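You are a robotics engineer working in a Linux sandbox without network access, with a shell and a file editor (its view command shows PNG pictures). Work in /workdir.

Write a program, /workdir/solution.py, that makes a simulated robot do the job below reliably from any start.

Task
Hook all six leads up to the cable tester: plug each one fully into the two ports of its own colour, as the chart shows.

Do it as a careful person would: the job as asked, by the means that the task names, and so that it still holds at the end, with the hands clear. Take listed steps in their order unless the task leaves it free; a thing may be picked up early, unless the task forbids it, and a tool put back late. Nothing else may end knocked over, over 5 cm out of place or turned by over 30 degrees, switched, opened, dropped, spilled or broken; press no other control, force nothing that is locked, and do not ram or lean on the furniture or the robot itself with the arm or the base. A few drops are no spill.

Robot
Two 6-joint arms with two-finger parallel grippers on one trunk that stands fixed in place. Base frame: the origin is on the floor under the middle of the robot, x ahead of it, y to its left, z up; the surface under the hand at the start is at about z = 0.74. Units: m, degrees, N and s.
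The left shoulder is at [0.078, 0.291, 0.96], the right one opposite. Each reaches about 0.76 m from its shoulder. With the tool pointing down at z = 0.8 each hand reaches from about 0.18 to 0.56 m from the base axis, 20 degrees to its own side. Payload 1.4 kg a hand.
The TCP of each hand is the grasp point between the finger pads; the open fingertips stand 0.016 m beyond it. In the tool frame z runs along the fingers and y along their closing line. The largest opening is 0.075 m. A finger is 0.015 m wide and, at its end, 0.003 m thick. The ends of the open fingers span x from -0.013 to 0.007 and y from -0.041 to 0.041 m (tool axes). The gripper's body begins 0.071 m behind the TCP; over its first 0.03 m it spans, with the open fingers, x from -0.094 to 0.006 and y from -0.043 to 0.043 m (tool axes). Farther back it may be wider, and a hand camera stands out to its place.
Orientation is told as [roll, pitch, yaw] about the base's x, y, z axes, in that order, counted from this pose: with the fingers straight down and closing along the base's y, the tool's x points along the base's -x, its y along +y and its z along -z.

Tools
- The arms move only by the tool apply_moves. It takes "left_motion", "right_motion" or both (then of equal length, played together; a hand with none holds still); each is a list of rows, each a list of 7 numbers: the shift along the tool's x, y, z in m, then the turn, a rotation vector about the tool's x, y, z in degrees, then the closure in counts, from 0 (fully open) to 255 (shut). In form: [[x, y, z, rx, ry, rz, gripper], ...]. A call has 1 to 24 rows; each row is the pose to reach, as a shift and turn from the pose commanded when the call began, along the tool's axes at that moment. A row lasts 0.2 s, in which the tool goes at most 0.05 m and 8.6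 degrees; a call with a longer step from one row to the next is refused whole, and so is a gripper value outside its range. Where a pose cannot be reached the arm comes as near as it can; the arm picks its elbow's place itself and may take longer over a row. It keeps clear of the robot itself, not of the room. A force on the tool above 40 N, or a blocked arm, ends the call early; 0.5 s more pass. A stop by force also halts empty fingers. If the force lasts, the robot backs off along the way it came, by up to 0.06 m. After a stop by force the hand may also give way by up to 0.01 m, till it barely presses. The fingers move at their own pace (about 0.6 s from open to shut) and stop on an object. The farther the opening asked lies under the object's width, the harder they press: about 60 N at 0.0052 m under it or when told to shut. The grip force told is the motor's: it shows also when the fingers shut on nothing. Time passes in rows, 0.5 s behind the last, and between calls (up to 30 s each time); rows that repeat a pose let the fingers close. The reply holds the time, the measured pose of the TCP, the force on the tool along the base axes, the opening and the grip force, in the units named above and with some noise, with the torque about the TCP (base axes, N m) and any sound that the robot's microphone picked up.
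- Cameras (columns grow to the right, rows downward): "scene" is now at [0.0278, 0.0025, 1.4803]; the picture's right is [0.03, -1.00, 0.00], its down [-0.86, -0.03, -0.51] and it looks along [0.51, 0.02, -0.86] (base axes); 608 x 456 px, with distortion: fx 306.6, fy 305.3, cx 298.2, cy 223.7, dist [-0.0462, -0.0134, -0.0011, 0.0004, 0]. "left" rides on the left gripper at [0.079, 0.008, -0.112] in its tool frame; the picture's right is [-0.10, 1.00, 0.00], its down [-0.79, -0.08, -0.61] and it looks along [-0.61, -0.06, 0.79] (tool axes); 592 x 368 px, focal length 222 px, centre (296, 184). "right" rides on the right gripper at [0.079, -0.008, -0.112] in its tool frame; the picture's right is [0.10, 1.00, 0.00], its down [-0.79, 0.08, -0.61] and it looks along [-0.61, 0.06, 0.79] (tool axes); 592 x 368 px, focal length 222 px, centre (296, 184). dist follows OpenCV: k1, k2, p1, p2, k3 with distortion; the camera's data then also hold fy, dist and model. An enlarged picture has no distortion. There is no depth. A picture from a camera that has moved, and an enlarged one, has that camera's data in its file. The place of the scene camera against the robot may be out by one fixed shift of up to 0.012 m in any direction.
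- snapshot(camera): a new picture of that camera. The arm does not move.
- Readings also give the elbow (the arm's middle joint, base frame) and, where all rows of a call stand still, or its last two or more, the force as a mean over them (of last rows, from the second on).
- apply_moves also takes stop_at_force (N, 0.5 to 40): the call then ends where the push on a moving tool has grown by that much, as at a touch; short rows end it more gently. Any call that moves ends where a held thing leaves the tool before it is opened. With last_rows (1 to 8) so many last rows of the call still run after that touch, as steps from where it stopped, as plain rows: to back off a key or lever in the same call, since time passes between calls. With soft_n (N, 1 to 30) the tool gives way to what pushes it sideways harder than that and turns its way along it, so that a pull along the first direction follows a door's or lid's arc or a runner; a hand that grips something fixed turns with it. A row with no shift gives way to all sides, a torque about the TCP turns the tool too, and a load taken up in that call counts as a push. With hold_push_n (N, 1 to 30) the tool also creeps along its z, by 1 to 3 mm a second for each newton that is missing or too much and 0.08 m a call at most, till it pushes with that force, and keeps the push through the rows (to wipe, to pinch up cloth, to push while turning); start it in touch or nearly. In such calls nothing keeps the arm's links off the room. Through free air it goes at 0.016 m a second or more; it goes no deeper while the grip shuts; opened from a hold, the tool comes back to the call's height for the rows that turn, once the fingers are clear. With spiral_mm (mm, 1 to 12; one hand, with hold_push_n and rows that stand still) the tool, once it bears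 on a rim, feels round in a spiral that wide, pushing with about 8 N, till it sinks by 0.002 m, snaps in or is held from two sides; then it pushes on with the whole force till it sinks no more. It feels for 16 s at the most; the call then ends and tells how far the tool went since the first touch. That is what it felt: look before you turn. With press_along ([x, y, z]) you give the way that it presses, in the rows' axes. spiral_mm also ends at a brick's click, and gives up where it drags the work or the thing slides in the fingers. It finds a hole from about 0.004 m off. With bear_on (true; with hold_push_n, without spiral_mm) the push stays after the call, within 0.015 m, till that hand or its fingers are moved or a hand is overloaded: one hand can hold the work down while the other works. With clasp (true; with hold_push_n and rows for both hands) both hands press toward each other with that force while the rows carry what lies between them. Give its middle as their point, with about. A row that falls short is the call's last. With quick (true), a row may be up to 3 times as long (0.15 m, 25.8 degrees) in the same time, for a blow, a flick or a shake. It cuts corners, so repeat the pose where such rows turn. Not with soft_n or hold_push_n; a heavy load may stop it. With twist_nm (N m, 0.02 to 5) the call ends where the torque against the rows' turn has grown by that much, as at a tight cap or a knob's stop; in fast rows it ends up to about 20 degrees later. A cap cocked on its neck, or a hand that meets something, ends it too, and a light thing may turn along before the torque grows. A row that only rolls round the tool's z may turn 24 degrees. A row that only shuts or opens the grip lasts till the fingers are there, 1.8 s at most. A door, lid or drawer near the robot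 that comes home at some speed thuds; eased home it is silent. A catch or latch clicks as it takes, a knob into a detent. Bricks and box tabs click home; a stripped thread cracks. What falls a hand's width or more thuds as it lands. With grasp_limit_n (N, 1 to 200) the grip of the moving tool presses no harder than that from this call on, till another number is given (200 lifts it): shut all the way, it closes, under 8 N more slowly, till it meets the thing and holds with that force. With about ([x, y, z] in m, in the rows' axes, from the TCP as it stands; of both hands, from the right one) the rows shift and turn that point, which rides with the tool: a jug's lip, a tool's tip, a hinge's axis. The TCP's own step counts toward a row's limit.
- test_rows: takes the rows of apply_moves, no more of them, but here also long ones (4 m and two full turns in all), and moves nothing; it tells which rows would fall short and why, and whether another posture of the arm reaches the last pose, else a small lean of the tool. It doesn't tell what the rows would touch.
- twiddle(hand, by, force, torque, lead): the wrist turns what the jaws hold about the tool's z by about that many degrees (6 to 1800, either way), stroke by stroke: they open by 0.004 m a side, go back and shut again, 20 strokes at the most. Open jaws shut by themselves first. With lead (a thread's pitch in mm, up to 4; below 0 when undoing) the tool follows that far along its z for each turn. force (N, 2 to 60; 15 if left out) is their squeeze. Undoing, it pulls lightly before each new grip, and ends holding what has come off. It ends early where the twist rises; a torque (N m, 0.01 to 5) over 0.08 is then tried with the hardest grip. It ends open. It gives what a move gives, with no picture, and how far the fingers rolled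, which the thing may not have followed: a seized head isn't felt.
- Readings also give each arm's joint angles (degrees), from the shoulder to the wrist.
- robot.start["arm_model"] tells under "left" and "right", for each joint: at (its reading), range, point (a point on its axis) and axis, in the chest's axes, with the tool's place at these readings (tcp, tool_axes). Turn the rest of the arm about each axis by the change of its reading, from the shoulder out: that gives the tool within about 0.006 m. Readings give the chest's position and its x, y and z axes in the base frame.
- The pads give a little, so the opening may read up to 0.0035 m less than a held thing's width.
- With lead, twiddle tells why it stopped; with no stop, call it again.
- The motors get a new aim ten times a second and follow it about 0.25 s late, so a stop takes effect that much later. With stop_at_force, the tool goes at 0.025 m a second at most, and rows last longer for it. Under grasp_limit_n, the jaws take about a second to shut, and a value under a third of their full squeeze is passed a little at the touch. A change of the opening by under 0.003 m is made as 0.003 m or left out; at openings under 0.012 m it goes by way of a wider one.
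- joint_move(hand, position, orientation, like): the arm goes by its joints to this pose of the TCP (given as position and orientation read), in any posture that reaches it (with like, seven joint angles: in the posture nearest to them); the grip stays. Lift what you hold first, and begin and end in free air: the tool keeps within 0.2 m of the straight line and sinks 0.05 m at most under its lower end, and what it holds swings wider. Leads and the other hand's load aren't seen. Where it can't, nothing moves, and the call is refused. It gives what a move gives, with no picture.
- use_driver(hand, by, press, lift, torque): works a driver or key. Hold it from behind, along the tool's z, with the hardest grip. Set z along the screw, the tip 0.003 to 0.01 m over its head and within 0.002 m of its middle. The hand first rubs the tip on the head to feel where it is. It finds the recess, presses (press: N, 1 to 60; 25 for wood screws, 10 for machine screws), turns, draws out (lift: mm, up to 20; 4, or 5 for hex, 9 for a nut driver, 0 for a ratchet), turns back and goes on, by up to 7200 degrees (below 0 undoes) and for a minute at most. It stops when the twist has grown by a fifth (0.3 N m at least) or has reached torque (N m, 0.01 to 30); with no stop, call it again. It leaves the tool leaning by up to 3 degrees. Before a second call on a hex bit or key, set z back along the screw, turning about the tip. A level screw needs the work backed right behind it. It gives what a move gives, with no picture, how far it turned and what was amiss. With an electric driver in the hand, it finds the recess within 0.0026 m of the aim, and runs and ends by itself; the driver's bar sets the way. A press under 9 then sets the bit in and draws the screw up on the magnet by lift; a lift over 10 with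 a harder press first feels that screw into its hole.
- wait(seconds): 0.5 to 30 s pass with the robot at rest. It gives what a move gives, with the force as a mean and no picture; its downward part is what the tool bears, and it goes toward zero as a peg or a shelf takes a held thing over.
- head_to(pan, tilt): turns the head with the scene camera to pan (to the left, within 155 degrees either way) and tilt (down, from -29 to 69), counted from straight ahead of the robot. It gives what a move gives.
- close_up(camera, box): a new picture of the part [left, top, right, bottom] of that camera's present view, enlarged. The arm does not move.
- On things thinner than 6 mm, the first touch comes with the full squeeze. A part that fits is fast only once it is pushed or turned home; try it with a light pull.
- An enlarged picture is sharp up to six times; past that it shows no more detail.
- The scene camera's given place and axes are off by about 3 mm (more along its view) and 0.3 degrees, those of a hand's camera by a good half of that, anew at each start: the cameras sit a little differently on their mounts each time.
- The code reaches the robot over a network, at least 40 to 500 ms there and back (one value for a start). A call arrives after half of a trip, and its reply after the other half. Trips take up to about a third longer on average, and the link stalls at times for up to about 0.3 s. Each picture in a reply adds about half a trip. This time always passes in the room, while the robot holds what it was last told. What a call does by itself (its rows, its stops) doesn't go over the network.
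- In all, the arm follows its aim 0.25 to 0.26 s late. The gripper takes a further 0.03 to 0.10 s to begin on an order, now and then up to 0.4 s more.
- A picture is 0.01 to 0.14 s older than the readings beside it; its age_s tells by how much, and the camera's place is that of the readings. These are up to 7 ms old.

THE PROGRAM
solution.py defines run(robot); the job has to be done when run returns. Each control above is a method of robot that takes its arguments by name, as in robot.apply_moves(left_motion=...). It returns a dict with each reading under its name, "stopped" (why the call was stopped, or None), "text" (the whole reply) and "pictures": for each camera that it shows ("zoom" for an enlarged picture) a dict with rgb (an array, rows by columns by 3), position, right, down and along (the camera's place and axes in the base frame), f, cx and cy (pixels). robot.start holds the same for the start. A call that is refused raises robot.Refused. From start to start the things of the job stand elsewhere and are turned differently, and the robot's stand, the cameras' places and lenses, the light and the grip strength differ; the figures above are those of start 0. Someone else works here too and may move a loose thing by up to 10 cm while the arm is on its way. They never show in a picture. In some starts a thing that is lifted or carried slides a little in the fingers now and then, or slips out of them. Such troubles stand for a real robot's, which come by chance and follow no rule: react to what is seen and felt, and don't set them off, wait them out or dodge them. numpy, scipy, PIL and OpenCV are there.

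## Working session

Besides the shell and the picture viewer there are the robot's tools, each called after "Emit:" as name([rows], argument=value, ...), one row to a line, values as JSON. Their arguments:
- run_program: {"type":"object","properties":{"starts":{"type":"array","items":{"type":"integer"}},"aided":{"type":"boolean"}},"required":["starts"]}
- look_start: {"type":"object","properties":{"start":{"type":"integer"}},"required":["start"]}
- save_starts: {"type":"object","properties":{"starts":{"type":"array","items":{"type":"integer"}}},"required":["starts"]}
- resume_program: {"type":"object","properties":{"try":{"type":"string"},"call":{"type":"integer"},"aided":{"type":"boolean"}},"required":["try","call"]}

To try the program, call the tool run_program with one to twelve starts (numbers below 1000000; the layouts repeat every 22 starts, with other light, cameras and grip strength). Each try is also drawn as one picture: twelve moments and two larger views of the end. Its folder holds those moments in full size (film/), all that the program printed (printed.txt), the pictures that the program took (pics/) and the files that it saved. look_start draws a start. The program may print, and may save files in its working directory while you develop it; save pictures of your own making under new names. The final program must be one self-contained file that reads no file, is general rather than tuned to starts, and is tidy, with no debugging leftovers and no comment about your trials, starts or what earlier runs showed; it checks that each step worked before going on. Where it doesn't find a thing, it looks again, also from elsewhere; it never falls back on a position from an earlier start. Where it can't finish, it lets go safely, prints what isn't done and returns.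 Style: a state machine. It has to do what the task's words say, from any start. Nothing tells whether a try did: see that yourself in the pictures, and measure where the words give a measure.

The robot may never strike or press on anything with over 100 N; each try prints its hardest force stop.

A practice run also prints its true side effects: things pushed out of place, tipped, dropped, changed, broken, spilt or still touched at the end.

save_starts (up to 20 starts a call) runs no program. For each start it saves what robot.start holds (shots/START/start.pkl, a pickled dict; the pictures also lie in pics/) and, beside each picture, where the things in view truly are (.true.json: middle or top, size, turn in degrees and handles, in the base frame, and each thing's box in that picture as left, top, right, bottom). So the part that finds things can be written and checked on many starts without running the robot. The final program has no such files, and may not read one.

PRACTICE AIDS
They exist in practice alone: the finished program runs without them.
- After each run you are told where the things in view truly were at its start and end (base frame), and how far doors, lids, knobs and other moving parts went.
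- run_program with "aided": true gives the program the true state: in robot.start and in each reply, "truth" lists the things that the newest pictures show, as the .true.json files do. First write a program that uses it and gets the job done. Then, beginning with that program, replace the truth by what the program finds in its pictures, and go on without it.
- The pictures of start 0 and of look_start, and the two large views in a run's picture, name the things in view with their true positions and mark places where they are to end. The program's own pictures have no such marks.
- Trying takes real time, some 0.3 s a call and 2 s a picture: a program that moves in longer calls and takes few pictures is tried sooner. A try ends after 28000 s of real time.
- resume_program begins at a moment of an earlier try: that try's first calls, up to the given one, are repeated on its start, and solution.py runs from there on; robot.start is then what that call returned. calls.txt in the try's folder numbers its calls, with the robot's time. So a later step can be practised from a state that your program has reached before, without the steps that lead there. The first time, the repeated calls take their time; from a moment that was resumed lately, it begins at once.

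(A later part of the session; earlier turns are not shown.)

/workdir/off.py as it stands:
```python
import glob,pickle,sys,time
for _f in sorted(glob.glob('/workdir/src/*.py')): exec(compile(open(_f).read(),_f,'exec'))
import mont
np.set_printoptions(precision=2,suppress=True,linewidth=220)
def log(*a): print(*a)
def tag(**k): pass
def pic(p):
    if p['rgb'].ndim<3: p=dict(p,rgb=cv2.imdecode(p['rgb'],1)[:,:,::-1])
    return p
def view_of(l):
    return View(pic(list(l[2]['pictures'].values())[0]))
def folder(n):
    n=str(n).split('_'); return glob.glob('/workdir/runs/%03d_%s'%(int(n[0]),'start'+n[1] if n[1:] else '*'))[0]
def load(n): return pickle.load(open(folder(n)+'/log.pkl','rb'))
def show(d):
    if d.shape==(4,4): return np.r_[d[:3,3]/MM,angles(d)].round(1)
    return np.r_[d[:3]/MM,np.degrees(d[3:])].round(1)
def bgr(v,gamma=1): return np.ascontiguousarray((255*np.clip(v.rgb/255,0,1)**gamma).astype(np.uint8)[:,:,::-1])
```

Emit:
run_program(starts=[121,122,123,124,125,126,127,128,129,130,131])

```text
start 121: the program ran to its end; ended at 774 s after 560 calls; force stops 0; side effects: none; picture: runs/035_start121/film.png
truly, at the start (base frame, m): white lead middle [0.336, 0.065, 0.742]; white plug middle [0.495, 0.057, 0.747], turned -102.0 degrees; white plug middle [0.484, 0.006, 0.747], turned -102.0 degrees; yellow lead middle [0.291, 0.333, 0.743]; yellow plug middle [0.439, 0.324, 0.746], turned -105.0 degrees; yellow plug middle [0.426, 0.276, 0.747], turned -105.0 degrees; green lead middle [0.29, -0.193, 0.742]; green plug middle [0.43, -0.154, 0.746], turned -84.0 degrees; green plug middle [0.435, -0.205, 0.746], turned -84.0 degrees; blue lead middle [0.325, 0.292, 0.744]; blue plug middle [0.468, 0.224, 0.747], turned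 -124.0 degrees; blue plug middle [0.416, 0.194, 0.747], turned -114.0 degrees; red lead middle [0.366, -0.081, 0.742]; red plug middle [0.512, -0.067, 0.746], turned -95.0 degrees; red plug middle [0.508, -0.119, 0.746], turned -95.0 degrees; black lead middle [0.392, -0.428, 0.742]
truly, at the end (base frame, m): white lead middle [0.448, -0.081, 0.76]; white plug middle [0.547, 0.062, 0.782], turned -90.0 degrees; white plug middle [0.547, -0.287, 0.782], turned -91.0 degrees; yellow lead middle [0.429, -0.023, 0.761]; yellow plug middle [0.542, 0.152, 0.782], turned -89.0 degrees; yellow plug middle [0.542, -0.198, 0.782], turned -90.0 degrees; green lead middle [0.434, -0.07, 0.758]; green plug middle [0.54, 0.107, 0.782], turned -89.0 degrees; green plug middle [0.54, -0.243, 0.782], turned -90.0 degrees; blue lead middle [0.434, 0.067, 0.759]; blue plug middle [0.542, 0.242, 0.782], turned -90.0 degrees; blue plug middle [0.541, -0.108, 0.782], turned -90.0 degrees; red lead middle [0.447, 0.08, 0.761]; red plug middle [0.538, 0.287, 0.782], turned -89.0 degrees; red plug middle [0.538, -0.063, 0.781], turned -89.0 degrees; black lead middle [0.428, 0.022, 0.763]
All six leads are hooked up.

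start 122: the program ran to its end; ended at 1054 s after 791 calls; force stops 0; side effects: none; picture: runs/035_start122/film.png
truly, at the start (base frame, m): white lead middle [0.319, -0.032, 0.746]; white plug middle [0.454, 0.067, 0.747], turned -60.0 degrees; white plug middle [0.462, 0.01, 0.747], turned -62.0 degrees; yellow lead middle [0.357, 0.208, 0.742]; yellow plug middle [0.467, 0.306, 0.746], turned -62.0 degrees; yellow plug middle [0.495, 0.261, 0.746], turned -60.0 degrees; green lead middle [0.327, -0.083, 0.745]; green plug middle [0.463, -0.134, 0.746], turned -118.0 degrees; green plug middle [0.438, -0.178, 0.746], turned -120.0 degrees; blue lead middle [0.315, 0.24, 0.744]; blue plug middle [0.458, 0.211, 0.747], turned -105.0 degrees; blue plug middle [0.444, 0.167, 0.748], turned -114.0 degrees; red lead middle [0.359, -0.057, 0.744]; red plug middle [0.504, -0.031, 0.746], turned -87.0 degrees; red plug middle [0.502, -0.083, 0.746], turned -90.0 degrees; black lead middle [0.336, -0.289, 0.742]
truly, at the end (base frame, m): white lead middle [0.446, -0.082, 0.76]; white plug middle [0.547, 0.062, 0.782], turned -90.0 degrees; white plug middle [0.547, -0.288, 0.782], turned -90.0 degrees; yellow lead middle [0.432, -0.022, 0.762]; yellow plug middle [0.542, 0.152, 0.782], turned -90.0 degrees; yellow plug middle [0.542, -0.198, 0.782], turned -90.0 degrees; green lead middle [0.435, -0.075, 0.758]; green plug middle [0.54, 0.107, 0.782], turned -90.0 degrees; green plug middle [0.539, -0.242, 0.781], turned -90.0 degrees; blue lead middle [0.435, 0.071, 0.759]; blue plug middle [0.541, 0.242, 0.782], turned -89.0 degrees; blue plug middle [0.541, -0.107, 0.782], turned -91.0 degrees; red lead middle [0.452, 0.081, 0.762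]; red plug middle [0.538, 0.286, 0.782], turned -88.0 degrees; red plug middle [0.538, -0.063, 0.782], turned -90.0 degrees; black lead middle [0.428, 0.023, 0.762]
All six leads are hooked up.

start 123: the program ran to its end; ended at 698 s after 520 calls; force stops 0; side effects: none; picture: runs/035_start123/film.png
truly, at the start (base frame, m): white lead middle [0.32, -0.1, 0.744]; white plug middle [0.475, -0.075, 0.747], turned -84.0 degrees; white plug middle [0.477, -0.117, 0.747], turned -91.0 degrees; yellow lead middle [0.362, 0.268, 0.742]; yellow plug middle [0.496, 0.205, 0.746], turned -125.0 degrees; yellow plug middle [0.466, 0.163, 0.746], turned -125.0 degrees; green lead middle [0.313, -0.327, 0.743]; green plug middle [0.45, -0.292, 0.746], turned -86.0 degrees; green plug middle [0.461, -0.339, 0.746], turned -93.0 degrees; blue lead middle [0.358, -0.023, 0.742]; blue plug middle [0.495, 0.031, 0.747], turned -78.0 degrees; blue plug middle [0.505, -0.019, 0.747], turned -78.0 degrees; red lead middle [0.321, -0.136, 0.743]; red plug middle [0.457, -0.177, 0.746], turned -114.0 degrees; red plug middle [0.447, -0.215, 0.746], turned -111.0 degrees; black lead middle [0.273, -0.379, 0.743]
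truly, at the end (base frame, m): white lead middle [0.426, -0.25, 0.758]; white plug middle [0.547, -0.088, 0.782], turned -90.0 degrees; white plug middle [0.547, -0.438, 0.782], turned -90.0 degrees; yellow lead middle [0.432, -0.171, 0.762]; yellow plug middle [0.542, 0.002, 0.782], turned -90.0 degrees; yellow plug middle [0.542, -0.348, 0.782], turned -90.0 degrees; green lead middle [0.431, -0.22, 0.759]; green plug middle [0.54, -0.043, 0.782], turned -90.0 degrees; green plug middle [0.54, -0.393, 0.782], turned -90.0 degrees; blue lead middle [0.433, -0.081, 0.761]; blue plug middle [0.541, 0.092, 0.782], turned -90.0 degrees; blue plug middle [0.541, -0.257, 0.782], turned -90.0 degrees; red lead middle [0.431, -0.038, 0.757]; red plug middle [0.538, 0.137, 0.782], turned -90.0 degrees; red plug middle [0.538, -0.213, 0.782], turned -90.0 degrees; black lead middle [0.427, -0.128, 0.762]
All six leads are hooked up.

start 124: the program ran to its end; ended at 723 s after 586 calls; force stops 0; side effects: none; picture: runs/035_start124/film.png
truly, at the start (base frame, m): white lead middle [0.335, 0.111, 0.743]; white plug middle [0.488, 0.128, 0.747], turned -86.0 degrees; white plug middle [0.495, 0.077, 0.747], turned -95.0 degrees; yellow lead middle [0.344, 0.332, 0.742]; yellow plug middle [0.479, 0.392, 0.746], turned -76.0 degrees; yellow plug middle [0.492, 0.341, 0.746], turned -76.0 degrees; green lead middle [0.282, -0.151, 0.742]; green plug middle [0.411, -0.082, 0.746], turned -72.0 degrees; green plug middle [0.426, -0.131, 0.746], turned -72.0 degrees; blue lead middle [0.355, 0.171, 0.743]; blue plug middle [0.495, 0.225, 0.747], turned -80.0 degrees; blue plug middle [0.499, 0.173, 0.747], turned -76.0 degrees; red lead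 middle [0.336, -0.042, 0.742]; red plug middle [0.474, -0.01, 0.746], turned -78.0 degrees; red plug middle [0.484, -0.061, 0.746], turned -78.0 degrees; black lead middle [0.307, -0.323, 0.742]
truly, at the end (base frame, m): white lead middle [0.45, -0.028, 0.764]; white plug middle [0.547, 0.112, 0.782], turned -91.0 degrees; white plug middle [0.547, -0.237, 0.782], turned -91.0 degrees; yellow lead middle [0.432, 0.025, 0.764]; yellow plug middle [0.542, 0.202, 0.782], turned -89.0 degrees; yellow plug middle [0.542, -0.148, 0.782], turned -90.0 degrees; green lead middle [0.433, -0.018, 0.758]; green plug middle [0.54, 0.157, 0.782], turned -89.0 degrees; green plug middle [0.54, -0.192, 0.782], turned -91.0 degrees; blue lead middle [0.433, 0.116, 0.759]; blue plug middle [0.541, 0.292, 0.782], turned -89.0 degrees; blue plug middle [0.541, -0.057, 0.782], turned -91.0 degrees; red lead middle [0.451, 0.133, 0.763]; red plug middle [0.539, 0.337, 0.782], turned -89.0 degrees; red plug middle [0.538, -0.013, 0.782], turned -89.0 degrees; black lead middle [0.428, 0.073, 0.762]
All six leads are hooked up.

start 125: the program ran to its end; ended at 930 s after 551 calls; force stops 0; side effects: none; picture: runs/035_start125/film.png
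truly, at the start (base frame, m): white lead middle [0.362, -0.083, 0.742]; white plug middle [0.516, -0.04, 0.747], turned -82.0 degrees; white plug middle [0.519, -0.091, 0.747], turned -83.0 degrees; yellow lead middle [0.274, 0.14, 0.742]; yellow plug middle [0.413, 0.192, 0.746], turned -80.0 degrees; yellow plug middle [0.422, 0.14, 0.746], turned -80.0 degrees; green lead middle [0.321, -0.225, 0.743]; green plug middle [0.467, -0.225, 0.746], turned -98.0 degrees; green plug middle [0.457, -0.277, 0.746], turned -104.0 degrees; blue lead middle [0.279, 0.003, 0.742]; blue plug middle [0.41, 0.07, 0.747], turned -73.0 degrees; blue plug middle [0.425, 0.02, 0.747], turned -73.0 degrees; red lead middle [0.36, -0.164, 0.743]; red plug middle [0.505, -0.136, 0.746], turned -92.0 degrees; red plug middle [0.502, -0.188, 0.746], turned -91.0 degrees; black lead middle [0.299, -0.341, 0.742]
truly, at the end (base frame, m): white lead middle [0.448, -0.183, 0.761]; white plug middle [0.547, -0.038, 0.782], turned -90.0 degrees; white plug middle [0.547, -0.387, 0.782], turned -91.0 degrees; yellow lead middle [0.432, -0.121, 0.763]; yellow plug middle [0.542, 0.052, 0.782], turned -90.0 degrees; yellow plug middle [0.542, -0.298, 0.782], turned -90.0 degrees; green lead middle [0.433, -0.164, 0.758]; green plug middle [0.54, 0.007, 0.782], turned -90.0 degrees; green plug middle [0.54, -0.342, 0.782], turned -91.0 degrees; blue lead middle [0.433, -0.033, 0.759]; blue plug middle [0.541, 0.142, 0.782], turned -90.0 degrees; blue plug middle [0.541, -0.207, 0.782], turned -90.0 degrees; red lead middle [0.448, -0.019, 0.761]; red plug middle [0.538, 0.187, 0.782], turned -89.0 degrees; red plug middle [0.538, -0.163, 0.782], turned -90.0 degrees; black lead middle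 [0.428, -0.078, 0.763]
All six leads are hooked up.

start 126: the program ran to its end; ended at 1217 s after 847 calls; force stops 0; side effects: none; picture: runs/035_start126/film.png
truly, at the start (base frame, m): white lead middle [0.305, 0.084, 0.742]; white plug middle [0.464, 0.077, 0.747], turned -102.0 degrees; white plug middle [0.453, 0.026, 0.747], turned -102.0 degrees; yellow lead middle [0.293, 0.327, 0.742]; yellow plug middle [0.44, 0.315, 0.746], turned -105.0 degrees; yellow plug middle [0.427, 0.264, 0.746], turned -105.0 degrees; green lead middle [0.323, -0.083, 0.744]; green plug middle [0.451, -0.15, 0.746], turned -125.0 degrees; green plug middle [0.421, -0.191, 0.746], turned -130.0 degrees; blue lead middle [0.345, 0.237, 0.742]; blue plug middle [0.491, 0.221, 0.747], turned -106.0 degrees; blue plug middle [0.476, 0.171, 0.747], turned -106.0 degrees; red lead middle [0.317, -0.095, 0.744]; red plug middle [0.458, -0.05, 0.746], turned -84.0 degrees; red plug middle [0.461, -0.1, 0.747], turned -87.0 degrees; black lead middle [0.33, -0.256, 0.742]
truly, at the end (base frame, m): white lead middle [0.427, -0.111, 0.758]; white plug middle [0.547, 0.062, 0.782], turned -90.0 degrees; white plug middle [0.547, -0.288, 0.782], turned -90.0 degrees; yellow lead middle [0.466, -0.029, 0.779]; yellow plug middle [0.542, 0.152, 0.782], turned -89.0 degrees; yellow plug middle [0.542, -0.198, 0.782], turned -90.0 degrees; green lead middle [0.432, -0.067, 0.76]; green plug middle [0.54, 0.107, 0.782], turned -89.0 degrees; green plug middle [0.54, -0.242, 0.782], turned -91.0 degrees; blue lead middle [0.431, 0.068, 0.763]; blue plug middle [0.541, 0.242, 0.782], turned -89.0 degrees; blue plug middle [0.541, -0.107, 0.782], turned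 -91.0 degrees; red lead middle [0.431, 0.111, 0.756]; red plug middle [0.538, 0.287, 0.782], turned -89.0 degrees; red plug middle [0.538, -0.062, 0.782], turned -91.0 degrees; black lead middle [0.427, 0.022, 0.762]
All six leads are hooked up.

start 127: the program ran to its end; ended at 763 s after 515 calls; force stops 0; side effects: none; picture: runs/035_start127/film.png
truly, at the start (base frame, m): white lead middle [0.349, 0.147, 0.742]; white plug middle [0.489, 0.073, 0.747], turned -128.0 degrees; white plug middle [0.458, 0.032, 0.747], turned -128.0 degrees; yellow lead middle [0.352, 0.414, 0.742]; yellow plug middle [0.497, 0.38, 0.746], turned -113.0 degrees; yellow plug middle [0.476, 0.332, 0.746], turned -113.0 degrees; green lead middle [0.337, -0.143, 0.742]; green plug middle [0.477, -0.151, 0.746], turned -97.0 degrees; green plug middle [0.477, -0.198, 0.746], turned -104.0 degrees; blue lead middle [0.364, 0.256, 0.742]; blue plug middle [0.506, 0.214, 0.747], turned -117.0 degrees; blue plug middle [0.482, 0.168, 0.747], turned -117.0 degrees; red lead middle [0.321, -0.087, 0.744]; red plug middle [0.46, -0.04, 0.746], turned -82.0 degrees; red plug middle [0.468, -0.092, 0.746], turned -82.0 degrees; black lead middle [0.366, -0.324, 0.742]
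truly, at the end (base frame, m): white lead middle [0.427, -0.109, 0.759]; white plug middle [0.547, 0.062, 0.782], turned -90.0 degrees; white plug middle [0.547, -0.288, 0.782], turned -90.0 degrees; yellow lead middle [0.433, -0.016, 0.764]; yellow plug middle [0.542, 0.152, 0.782], turned -90.0 degrees; yellow plug middle [0.542, -0.198, 0.782], turned -90.0 degrees; green lead middle [0.434, -0.074, 0.761]; green plug middle [0.54, 0.107, 0.782], turned -90.0 degrees; green plug middle [0.54, -0.243, 0.782], turned -90.0 degrees; blue lead middle [0.434, 0.073, 0.76]; blue plug middle [0.541, 0.242, 0.782], turned -89.0 degrees; blue plug middle [0.541, -0.107, 0.782], turned -91.0 degrees; red lead middle [0.43, 0.107, 0.758]; red plug middle [0.539, 0.287, 0.782], turned -90.0 degrees; red plug middle [0.538, -0.062, 0.782], turned -91.0 degrees; black lead middle [0.427, 0.014, 0.763]
All six leads are hooked up.

start 128: the program ran to its end; ended at 730 s after 492 calls; force stops 0; side effects: none; picture: runs/035_start128/film.png
truly, at the start (base frame, m): white lead middle [0.326, 0.017, 0.742]; white plug middle [0.487, 0.056, 0.747], turned -82.0 degrees; white plug middle [0.478, 0.002, 0.747], turned -87.0 degrees; yellow lead middle [0.313, 0.326, 0.742]; yellow plug middle [0.46, 0.314, 0.746], turned -105.0 degrees; yellow plug middle [0.447, 0.264, 0.746], turned -105.0 degrees; green lead middle [0.352, -0.174, 0.742]; green plug middle [0.493, -0.138, 0.746], turned -86.0 degrees; green plug middle [0.497, -0.19, 0.746], turned -86.0 degrees; blue lead middle [0.362, 0.16, 0.742]; blue plug middle [0.505, 0.196, 0.747], turned -86.0 degrees; blue plug middle [0.509, 0.145, 0.747], turned -86.0 degrees; red lead middle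 [0.356, -0.062, 0.742]; red plug middle [0.497, -0.041, 0.746], turned -81.0 degrees; red plug middle [0.502, -0.092, 0.746], turned -95.0 degrees; black lead middle [0.337, -0.335, 0.742]
truly, at the end (base frame, m): white lead middle [0.433, -0.096, 0.76]; white plug middle [0.547, 0.062, 0.782], turned -90.0 degrees; white plug middle [0.547, -0.288, 0.782], turned -90.0 degrees; yellow lead middle [0.434, -0.035, 0.763]; yellow plug middle [0.542, 0.152, 0.782], turned -90.0 degrees; yellow plug middle [0.542, -0.198, 0.782], turned -90.0 degrees; green lead middle [0.432, -0.071, 0.76]; green plug middle [0.54, 0.107, 0.782], turned -89.0 degrees; green plug middle [0.54, -0.243, 0.782], turned -90.0 degrees; blue lead middle [0.433, 0.069, 0.759]; blue plug middle [0.542, 0.242, 0.782], turned -90.0 degrees; blue plug middle [0.541, -0.107, 0.782], turned -91.0 degrees; red lead middle [0.436, 0.084, 0.76]; red plug middle [0.538, 0.286, 0.782], turned -86.0 degrees; red plug middle [0.538, -0.062, 0.781], turned -90.0 degrees; black lead middle [0.427, 0.022, 0.765]
All six leads are hooked up.

start 129: the program ran to its end; ended at 729 s after 528 calls; force stops 0; side effects: none; picture: runs/035_start129/film.png
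truly, at the start (base frame, m): white lead middle [0.351, -0.024, 0.742]; white plug middle [0.479, 0.07, 0.747], turned -63.0 degrees; white plug middle [0.502, 0.023, 0.747], turned -63.0 degrees; yellow lead middle [0.282, 0.309, 0.742]; yellow plug middle [0.43, 0.31, 0.746], turned -100.0 degrees; yellow plug middle [0.421, 0.259, 0.746], turned -100.0 degrees; green lead middle [0.347, -0.173, 0.742]; green plug middle [0.496, -0.188, 0.746], turned -102.0 degrees; green plug middle [0.474, -0.236, 0.746], turned -104.0 degrees; blue lead middle [0.322, 0.137, 0.742]; blue plug middle [0.456, 0.199, 0.747], turned -75.0 degrees; blue plug middle [0.469, 0.149, 0.747], turned -75.0 degrees; red lead middle [0.371, -0.172, 0.745]; red plug middle [0.475, -0.066, 0.746], turned -52.0 degrees; red plug middle [0.494, -0.1, 0.746], turned -53.0 degrees; black lead middle [0.383, -0.408, 0.742]
truly, at the end (base frame, m): white lead middle [0.43, -0.101, 0.756]; white plug middle [0.547, 0.062, 0.782], turned -90.0 degrees; white plug middle [0.547, -0.288, 0.782], turned -90.0 degrees; yellow lead middle [0.433, -0.015, 0.764]; yellow plug middle [0.542, 0.152, 0.782], turned -90.0 degrees; yellow plug middle [0.542, -0.198, 0.782], turned -91.0 degrees; green lead middle [0.432, -0.07, 0.762]; green plug middle [0.54, 0.107, 0.782], turned -90.0 degrees; green plug middle [0.54, -0.243, 0.782], turned -90.0 degrees; blue lead middle [0.433, 0.067, 0.76]; blue plug middle [0.541, 0.242, 0.782], turned -89.0 degrees; blue plug middle [0.541, -0.107, 0.782], turned -90.0 degrees; red lead middle [0.433, 0.095, 0.76]; red plug middle [0.538, 0.287, 0.782], turned -89.0 degrees; red plug middle [0.538, -0.063, 0.782], turned -90.0 degrees; black lead middle [0.427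, 0.015, 0.764]
All six leads are hooked up.

start 130: the program ran to its end; ended at 873 s after 640 calls; force stops 1, the hardest at 45 N; side effects: none; picture: runs/035_start130/film.png
truly, at the start (base frame, m): white lead middle [0.304, 0.056, 0.742]; white plug middle [0.458, 0.094, 0.747], turned -86.0 degrees; white plug middle [0.462, 0.042, 0.747], turned -86.0 degrees; yellow lead middle [0.352, 0.33, 0.742]; yellow plug middle [0.5, 0.329, 0.746], turned -101.0 degrees; yellow plug middle [0.49, 0.278, 0.746], turned -101.0 degrees; green lead middle [0.353, -0.149, 0.742]; green plug middle [0.497, -0.171, 0.746], turned -109.0 degrees; green plug middle [0.48, -0.22, 0.746], turned -109.0 degrees; blue lead middle [0.312, 0.182, 0.742]; blue plug middle [0.454, 0.221, 0.747], turned -85.0 degrees; blue plug middle [0.458, 0.169, 0.747], turned -85.0 degrees; red lead middle [0.365, -0.068, 0.742]; red plug middle [0.511, -0.055, 0.746], turned -95.0 degrees; red plug middle [0.507, -0.107, 0.746], turned -95.0 degrees; black lead middle [0.311, -0.326, 0.742]
truly, at the end (base frame, m): white lead middle [0.448, -0.088, 0.762]; white plug middle [0.547, 0.062, 0.782], turned -90.0 degrees; white plug middle [0.547, -0.287, 0.782], turned -91.0 degrees; yellow lead middle [0.431, -0.021, 0.764]; yellow plug middle [0.542, 0.152, 0.782], turned -90.0 degrees; yellow plug middle [0.542, -0.198, 0.782], turned -91.0 degrees; green lead middle [0.434, -0.071, 0.759]; green plug middle [0.54, 0.107, 0.782], turned -90.0 degrees; green plug middle [0.54, -0.243, 0.782], turned -91.0 degrees; blue lead middle [0.433, 0.067, 0.759]; blue plug middle [0.542, 0.242, 0.782], turned -90.0 degrees; blue plug middle [0.541, -0.108, 0.782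], turned -90.0 degrees; red lead middle [0.473, 0.062, 0.772]; red plug middle [0.538, 0.287, 0.782], turned -89.0 degrees; red plug middle [0.538, -0.063, 0.781], turned -90.0 degrees; black lead middle [0.427, 0.023, 0.764]
All six leads are hooked up.

start 131: the program ran to its end; ended at 727 s after 527 calls; force stops 0; side effects: none; picture: runs/035_start131/film.png
truly, at the start (base frame, m): white lead middle [0.291, -0.111, 0.742]; white plug middle [0.432, -0.037, 0.747], turned -72.0 degrees; white plug middle [0.448, -0.086, 0.747], turned -72.0 degrees; yellow lead middle [0.276, 0.17, 0.742]; yellow plug middle [0.392, 0.261, 0.746], turned -62.0 degrees; yellow plug middle [0.417, 0.215, 0.746], turned -62.0 degrees; green lead middle [0.294, -0.239, 0.743]; green plug middle [0.436, -0.278, 0.746], turned -111.0 degrees; green plug middle [0.411, -0.323, 0.746], turned -112.0 degrees; blue lead middle [0.286, 0.021, 0.742]; blue plug middle [0.411, 0.098, 0.747], turned -69.0 degrees; blue plug middle [0.43, 0.05, 0.747], turned -69.0 degrees; red lead middle [0.309, -0.215, 0.744]; red plug middle [0.453, -0.18, 0.746], turned -88.0 degrees; red plug middle [0.453, -0.232, 0.746], turned -88.0 degrees; black lead middle [0.282, -0.353, 0.742]
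truly, at the end (base frame, m): white lead middle [0.402, -0.18, 0.765]; white plug middle [0.497, -0.037, 0.782], turned -90.0 degrees; white plug middle [0.497, -0.387, 0.782], turned -91.0 degrees; yellow lead middle [0.382, -0.121, 0.761]; yellow plug middle [0.492, 0.052, 0.782], turned -89.0 degrees; yellow plug middle [0.492, -0.297, 0.782], turned -90.0 degrees; green lead middle [0.4, -0.165, 0.769]; green plug middle [0.49, 0.007, 0.782], turned 91.0 degrees; green plug middle [0.49, -0.342, 0.782], turned 89.0 degrees; blue lead middle [0.384, -0.037, 0.759]; blue plug middle [0.491, 0.142, 0.782], turned -89.0 degrees; blue plug middle [0.491, -0.208, 0.782], turned -90.0 degrees; red lead middle [0.388, -0.008, 0.761]; red plug middle [0.488, 0.187, 0.782], turned -89.0 degrees; red plug middle [0.488, -0.163, 0.781], turned -88.0 degrees; black lead middle [0.378, -0.08, 0.762]
All six leads are hooked up.
```

```bash
cd /workdir && cmp solution.py old/final_035.py && ls runs/035_start130 && head -c 600 runs/035_start130/calls.txt; echo; grep -ciE "pop|thud|slip|stopp" runs/035_*/calls.txt; grep -iE "force|stop" runs/035_start130/calls.txt | head -5 | cut -c1-300; cat runs/035_start130/printed.txt | head; cat t51.py; cat mont.py
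```

```text
calls.txt
film
film.png
pics
printed.txt
solution.py
1 1.7 s joint_move
2 3.3 s joint_move
3 4.6 s head_to
4 4.7 s snapshot
5 5.2 s close_up
6 5.4 s close_up
7 7.6 s apply_moves
8 7.8 s close_up
9 10.0 s apply_moves
10 10.2 s snapshot
11 12.4 s apply_moves
12 12.7 s snapshot
13 14.2 s apply_moves
14 15.9 s joint_move
15 18.0 s apply_moves
16 18.2 s close_up
17 20.4 s apply_moves
18 20.5 s snapshot
19 22.8 s apply_moves
20 23.0 s snapshot
21 24.6 s apply_moves
22 26.3 s joint_move
23 26.4 s close_up
24 26.7 s close_up
25 26.9 s close_up
26 33.4 s apply_moves
27 33.6 s snapshot
28 35.2 s apply_moves
29 35.4 s snapshot
30 35.7 s close_up
31 37.3 s 
runs/035_start121/calls.txt:0
runs/035_start122/calls.txt:0
runs/035_start123/calls.txt:0
runs/035_start124/calls.txt:0
runs/035_start125/calls.txt:0
runs/035_start126/calls.txt:0
runs/035_start127/calls.txt:0
runs/035_start128/calls.txt:0
runs/035_start129/calls.txt:0
runs/035_start130/calls.txt:0
runs/035_start131/calls.txt:0
All six leads are hooked up.
# gap measure from the saved pictures of a run without log
from off import *
import json
def P(d,n,kind):
    j=json.load(open('%s/pics/%03d_%s.json'%(d,n,kind))); j['rgb']=cv2.imread('%s/pics/%03d_%s.png'%(d,n,kind))[:,:,::-1]; return j
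class FakeLink:
    def __init__(s,d,n): s.d,s.n=d,n; s.g=colour_gains(P(d,0,'scene'))
    def call(s,*a,**k): pass
    def snapshot(s,c): return View(P(s.d,s.n,'scene'),s.g)
    def close_up(s,c,b): s.n+=1; return View(P(s.d,s.n,'zoom'),s.g)
def scenes(d): return sorted(int(f.split('/')[-1].split('_')[0]) for f in glob.glob(d+'/pics/*_scene.png'))
def head_at(d,n):
    h=Head(FakeLink(d,n)); assert h.find_tester(0,0); return h
if __name__=='__main__':
    import off; off.log=lambda *a:None
    d='runs/033_start117'
    for n in scenes(d)[-7:]:
        h=head_at(d,n); g=h.plug_gaps(sorted(PORTS)); print(n,' '.join('%s%s %.1f'%(k[0][:3],k[1][0],v/MM) for k,v in g.items()))
        o,port,tc=Silhouette('red'),PORTS['red','SEND'],inv(h.base@h.view.read); v=h.fronts['SEND']
        v=v.with_grey_shadows(v.project(apply(tc,port+[-.02,0,.006])))
        for grid in (pose_grid([np.arange(-9,3,.5)*MM,span(3*MM,.5*MM),0],[0,0,span(9,1.5)]),pose_grid([np.arange(-9,3,.5)*MM,span(9*MM,.5*MM),0],[0,0,span(24,1.5)])):
            s,sc=o.search(v,tc,pose(port),grid); print('     ',show(offset(pose(port),s)),round(float(sc),2))
import sys,cv2,numpy as np,glob,os
def mont(files,out,cols=3,scale=1.0,label=True):
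    ims=[cv2.imread(f) if isinstance(f,str) else f for f in files]
    ims=[cv2.resize(i,None,fx=scale,fy=scale,interpolation=cv2.INTER_AREA if scale<1 else cv2.INTER_CUBIC) for i in ims]
    h=max(i.shape[0] for i in ims); w=max(i.shape[1] for i in ims)
    rows=(len(ims)+cols-1)//cols
    M=np.zeros((rows*h,cols*w,3),np.uint8)
    for k,i in enumerate(ims):
        r,c=divmod(k,cols)
        M[r*h:r*h+i.shape[0],c*w:c*w+i.shape[1]]=i
        if label and isinstance(files[k],str): cv2.putText(M,os.path.basename(files[k])[:-4],(c*w+3,r*h+14),0,0.45,(0,255,255),1)
    cv2.imwrite(out,M)
if __name__=='__main__':
    mont(sys.argv[4:],sys.argv[1],int(sys.argv[2]),float(sys.argv[3]))
def plot(x,ys,w=400,h=300,line=False):
    im=np.full((h,w,3),255,np.uint8); ys=np.atleast_2d(ys); x=np.asarray(x,float)
    x0,x1,y0,y1=x.min(),x.max(),ys.min(),ys.max()
    X=lambda a:int(20+(a-x0)/(x1-x0+1e-9)*(w-40)); Y=lambda a:int(h-20-(a-y0)/(y1-y0+1e-9)*(h-40))
    cv2.line(im,(X(0),0),(X(0),h),(200,)*3); cv2.line(im,(0,Y(0)),(w,Y(0)),(200,)*3)
    for y,c in zip(ys,[(200,0,0),(0,150,0),(0,0,220),(0,150,200),(150,0,150),(0,0,0)]):
        for i,(a,b) in enumerate(zip(x,y)):
            cv2.circle(im,(X(a),Y(b)),2,c,-1)
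            if line and i: cv2.line(im,(X(x[i-1]),Y(y[i-1])),(X(a),Y(b)),c)
    cv2.putText(im,'x %.3g..%.3g y %.3g..%.3g'%(x0,x1,y0,y1),(5,12),0,.42,(0,0,0)); cv2.rectangle(im,(0,0),(w-1,h-1),(0,0,0))
    return im
```

```bash
cd /workdir && python3 - <<'E'
import glob,cv2,numpy as np
for name,ss in (('a',range(121,127)),('b',range(127,132))):
    rows=[]
    for s in ss:
        fs=sorted(glob.glob('runs/035_start%d/pics/*zoom*.png'%s),key=lambda f:int(f.split('/')[-1].split('_')[0]))[-2:]
        ims=[cv2.imread(f)[160:330] for f in fs]
        r=cv2.resize(np.hstack(ims),None,fx=1.3,fy=1.3,interpolation=cv2.INTER_CUBIC)
        cv2.putText(r,str(s),(4,20),0,.7,(0,255,255),2); rows.append(r)
    cv2.imwrite('v/%s.png'%name,np.vstack(rows))
E
```

```text
(no output)
```

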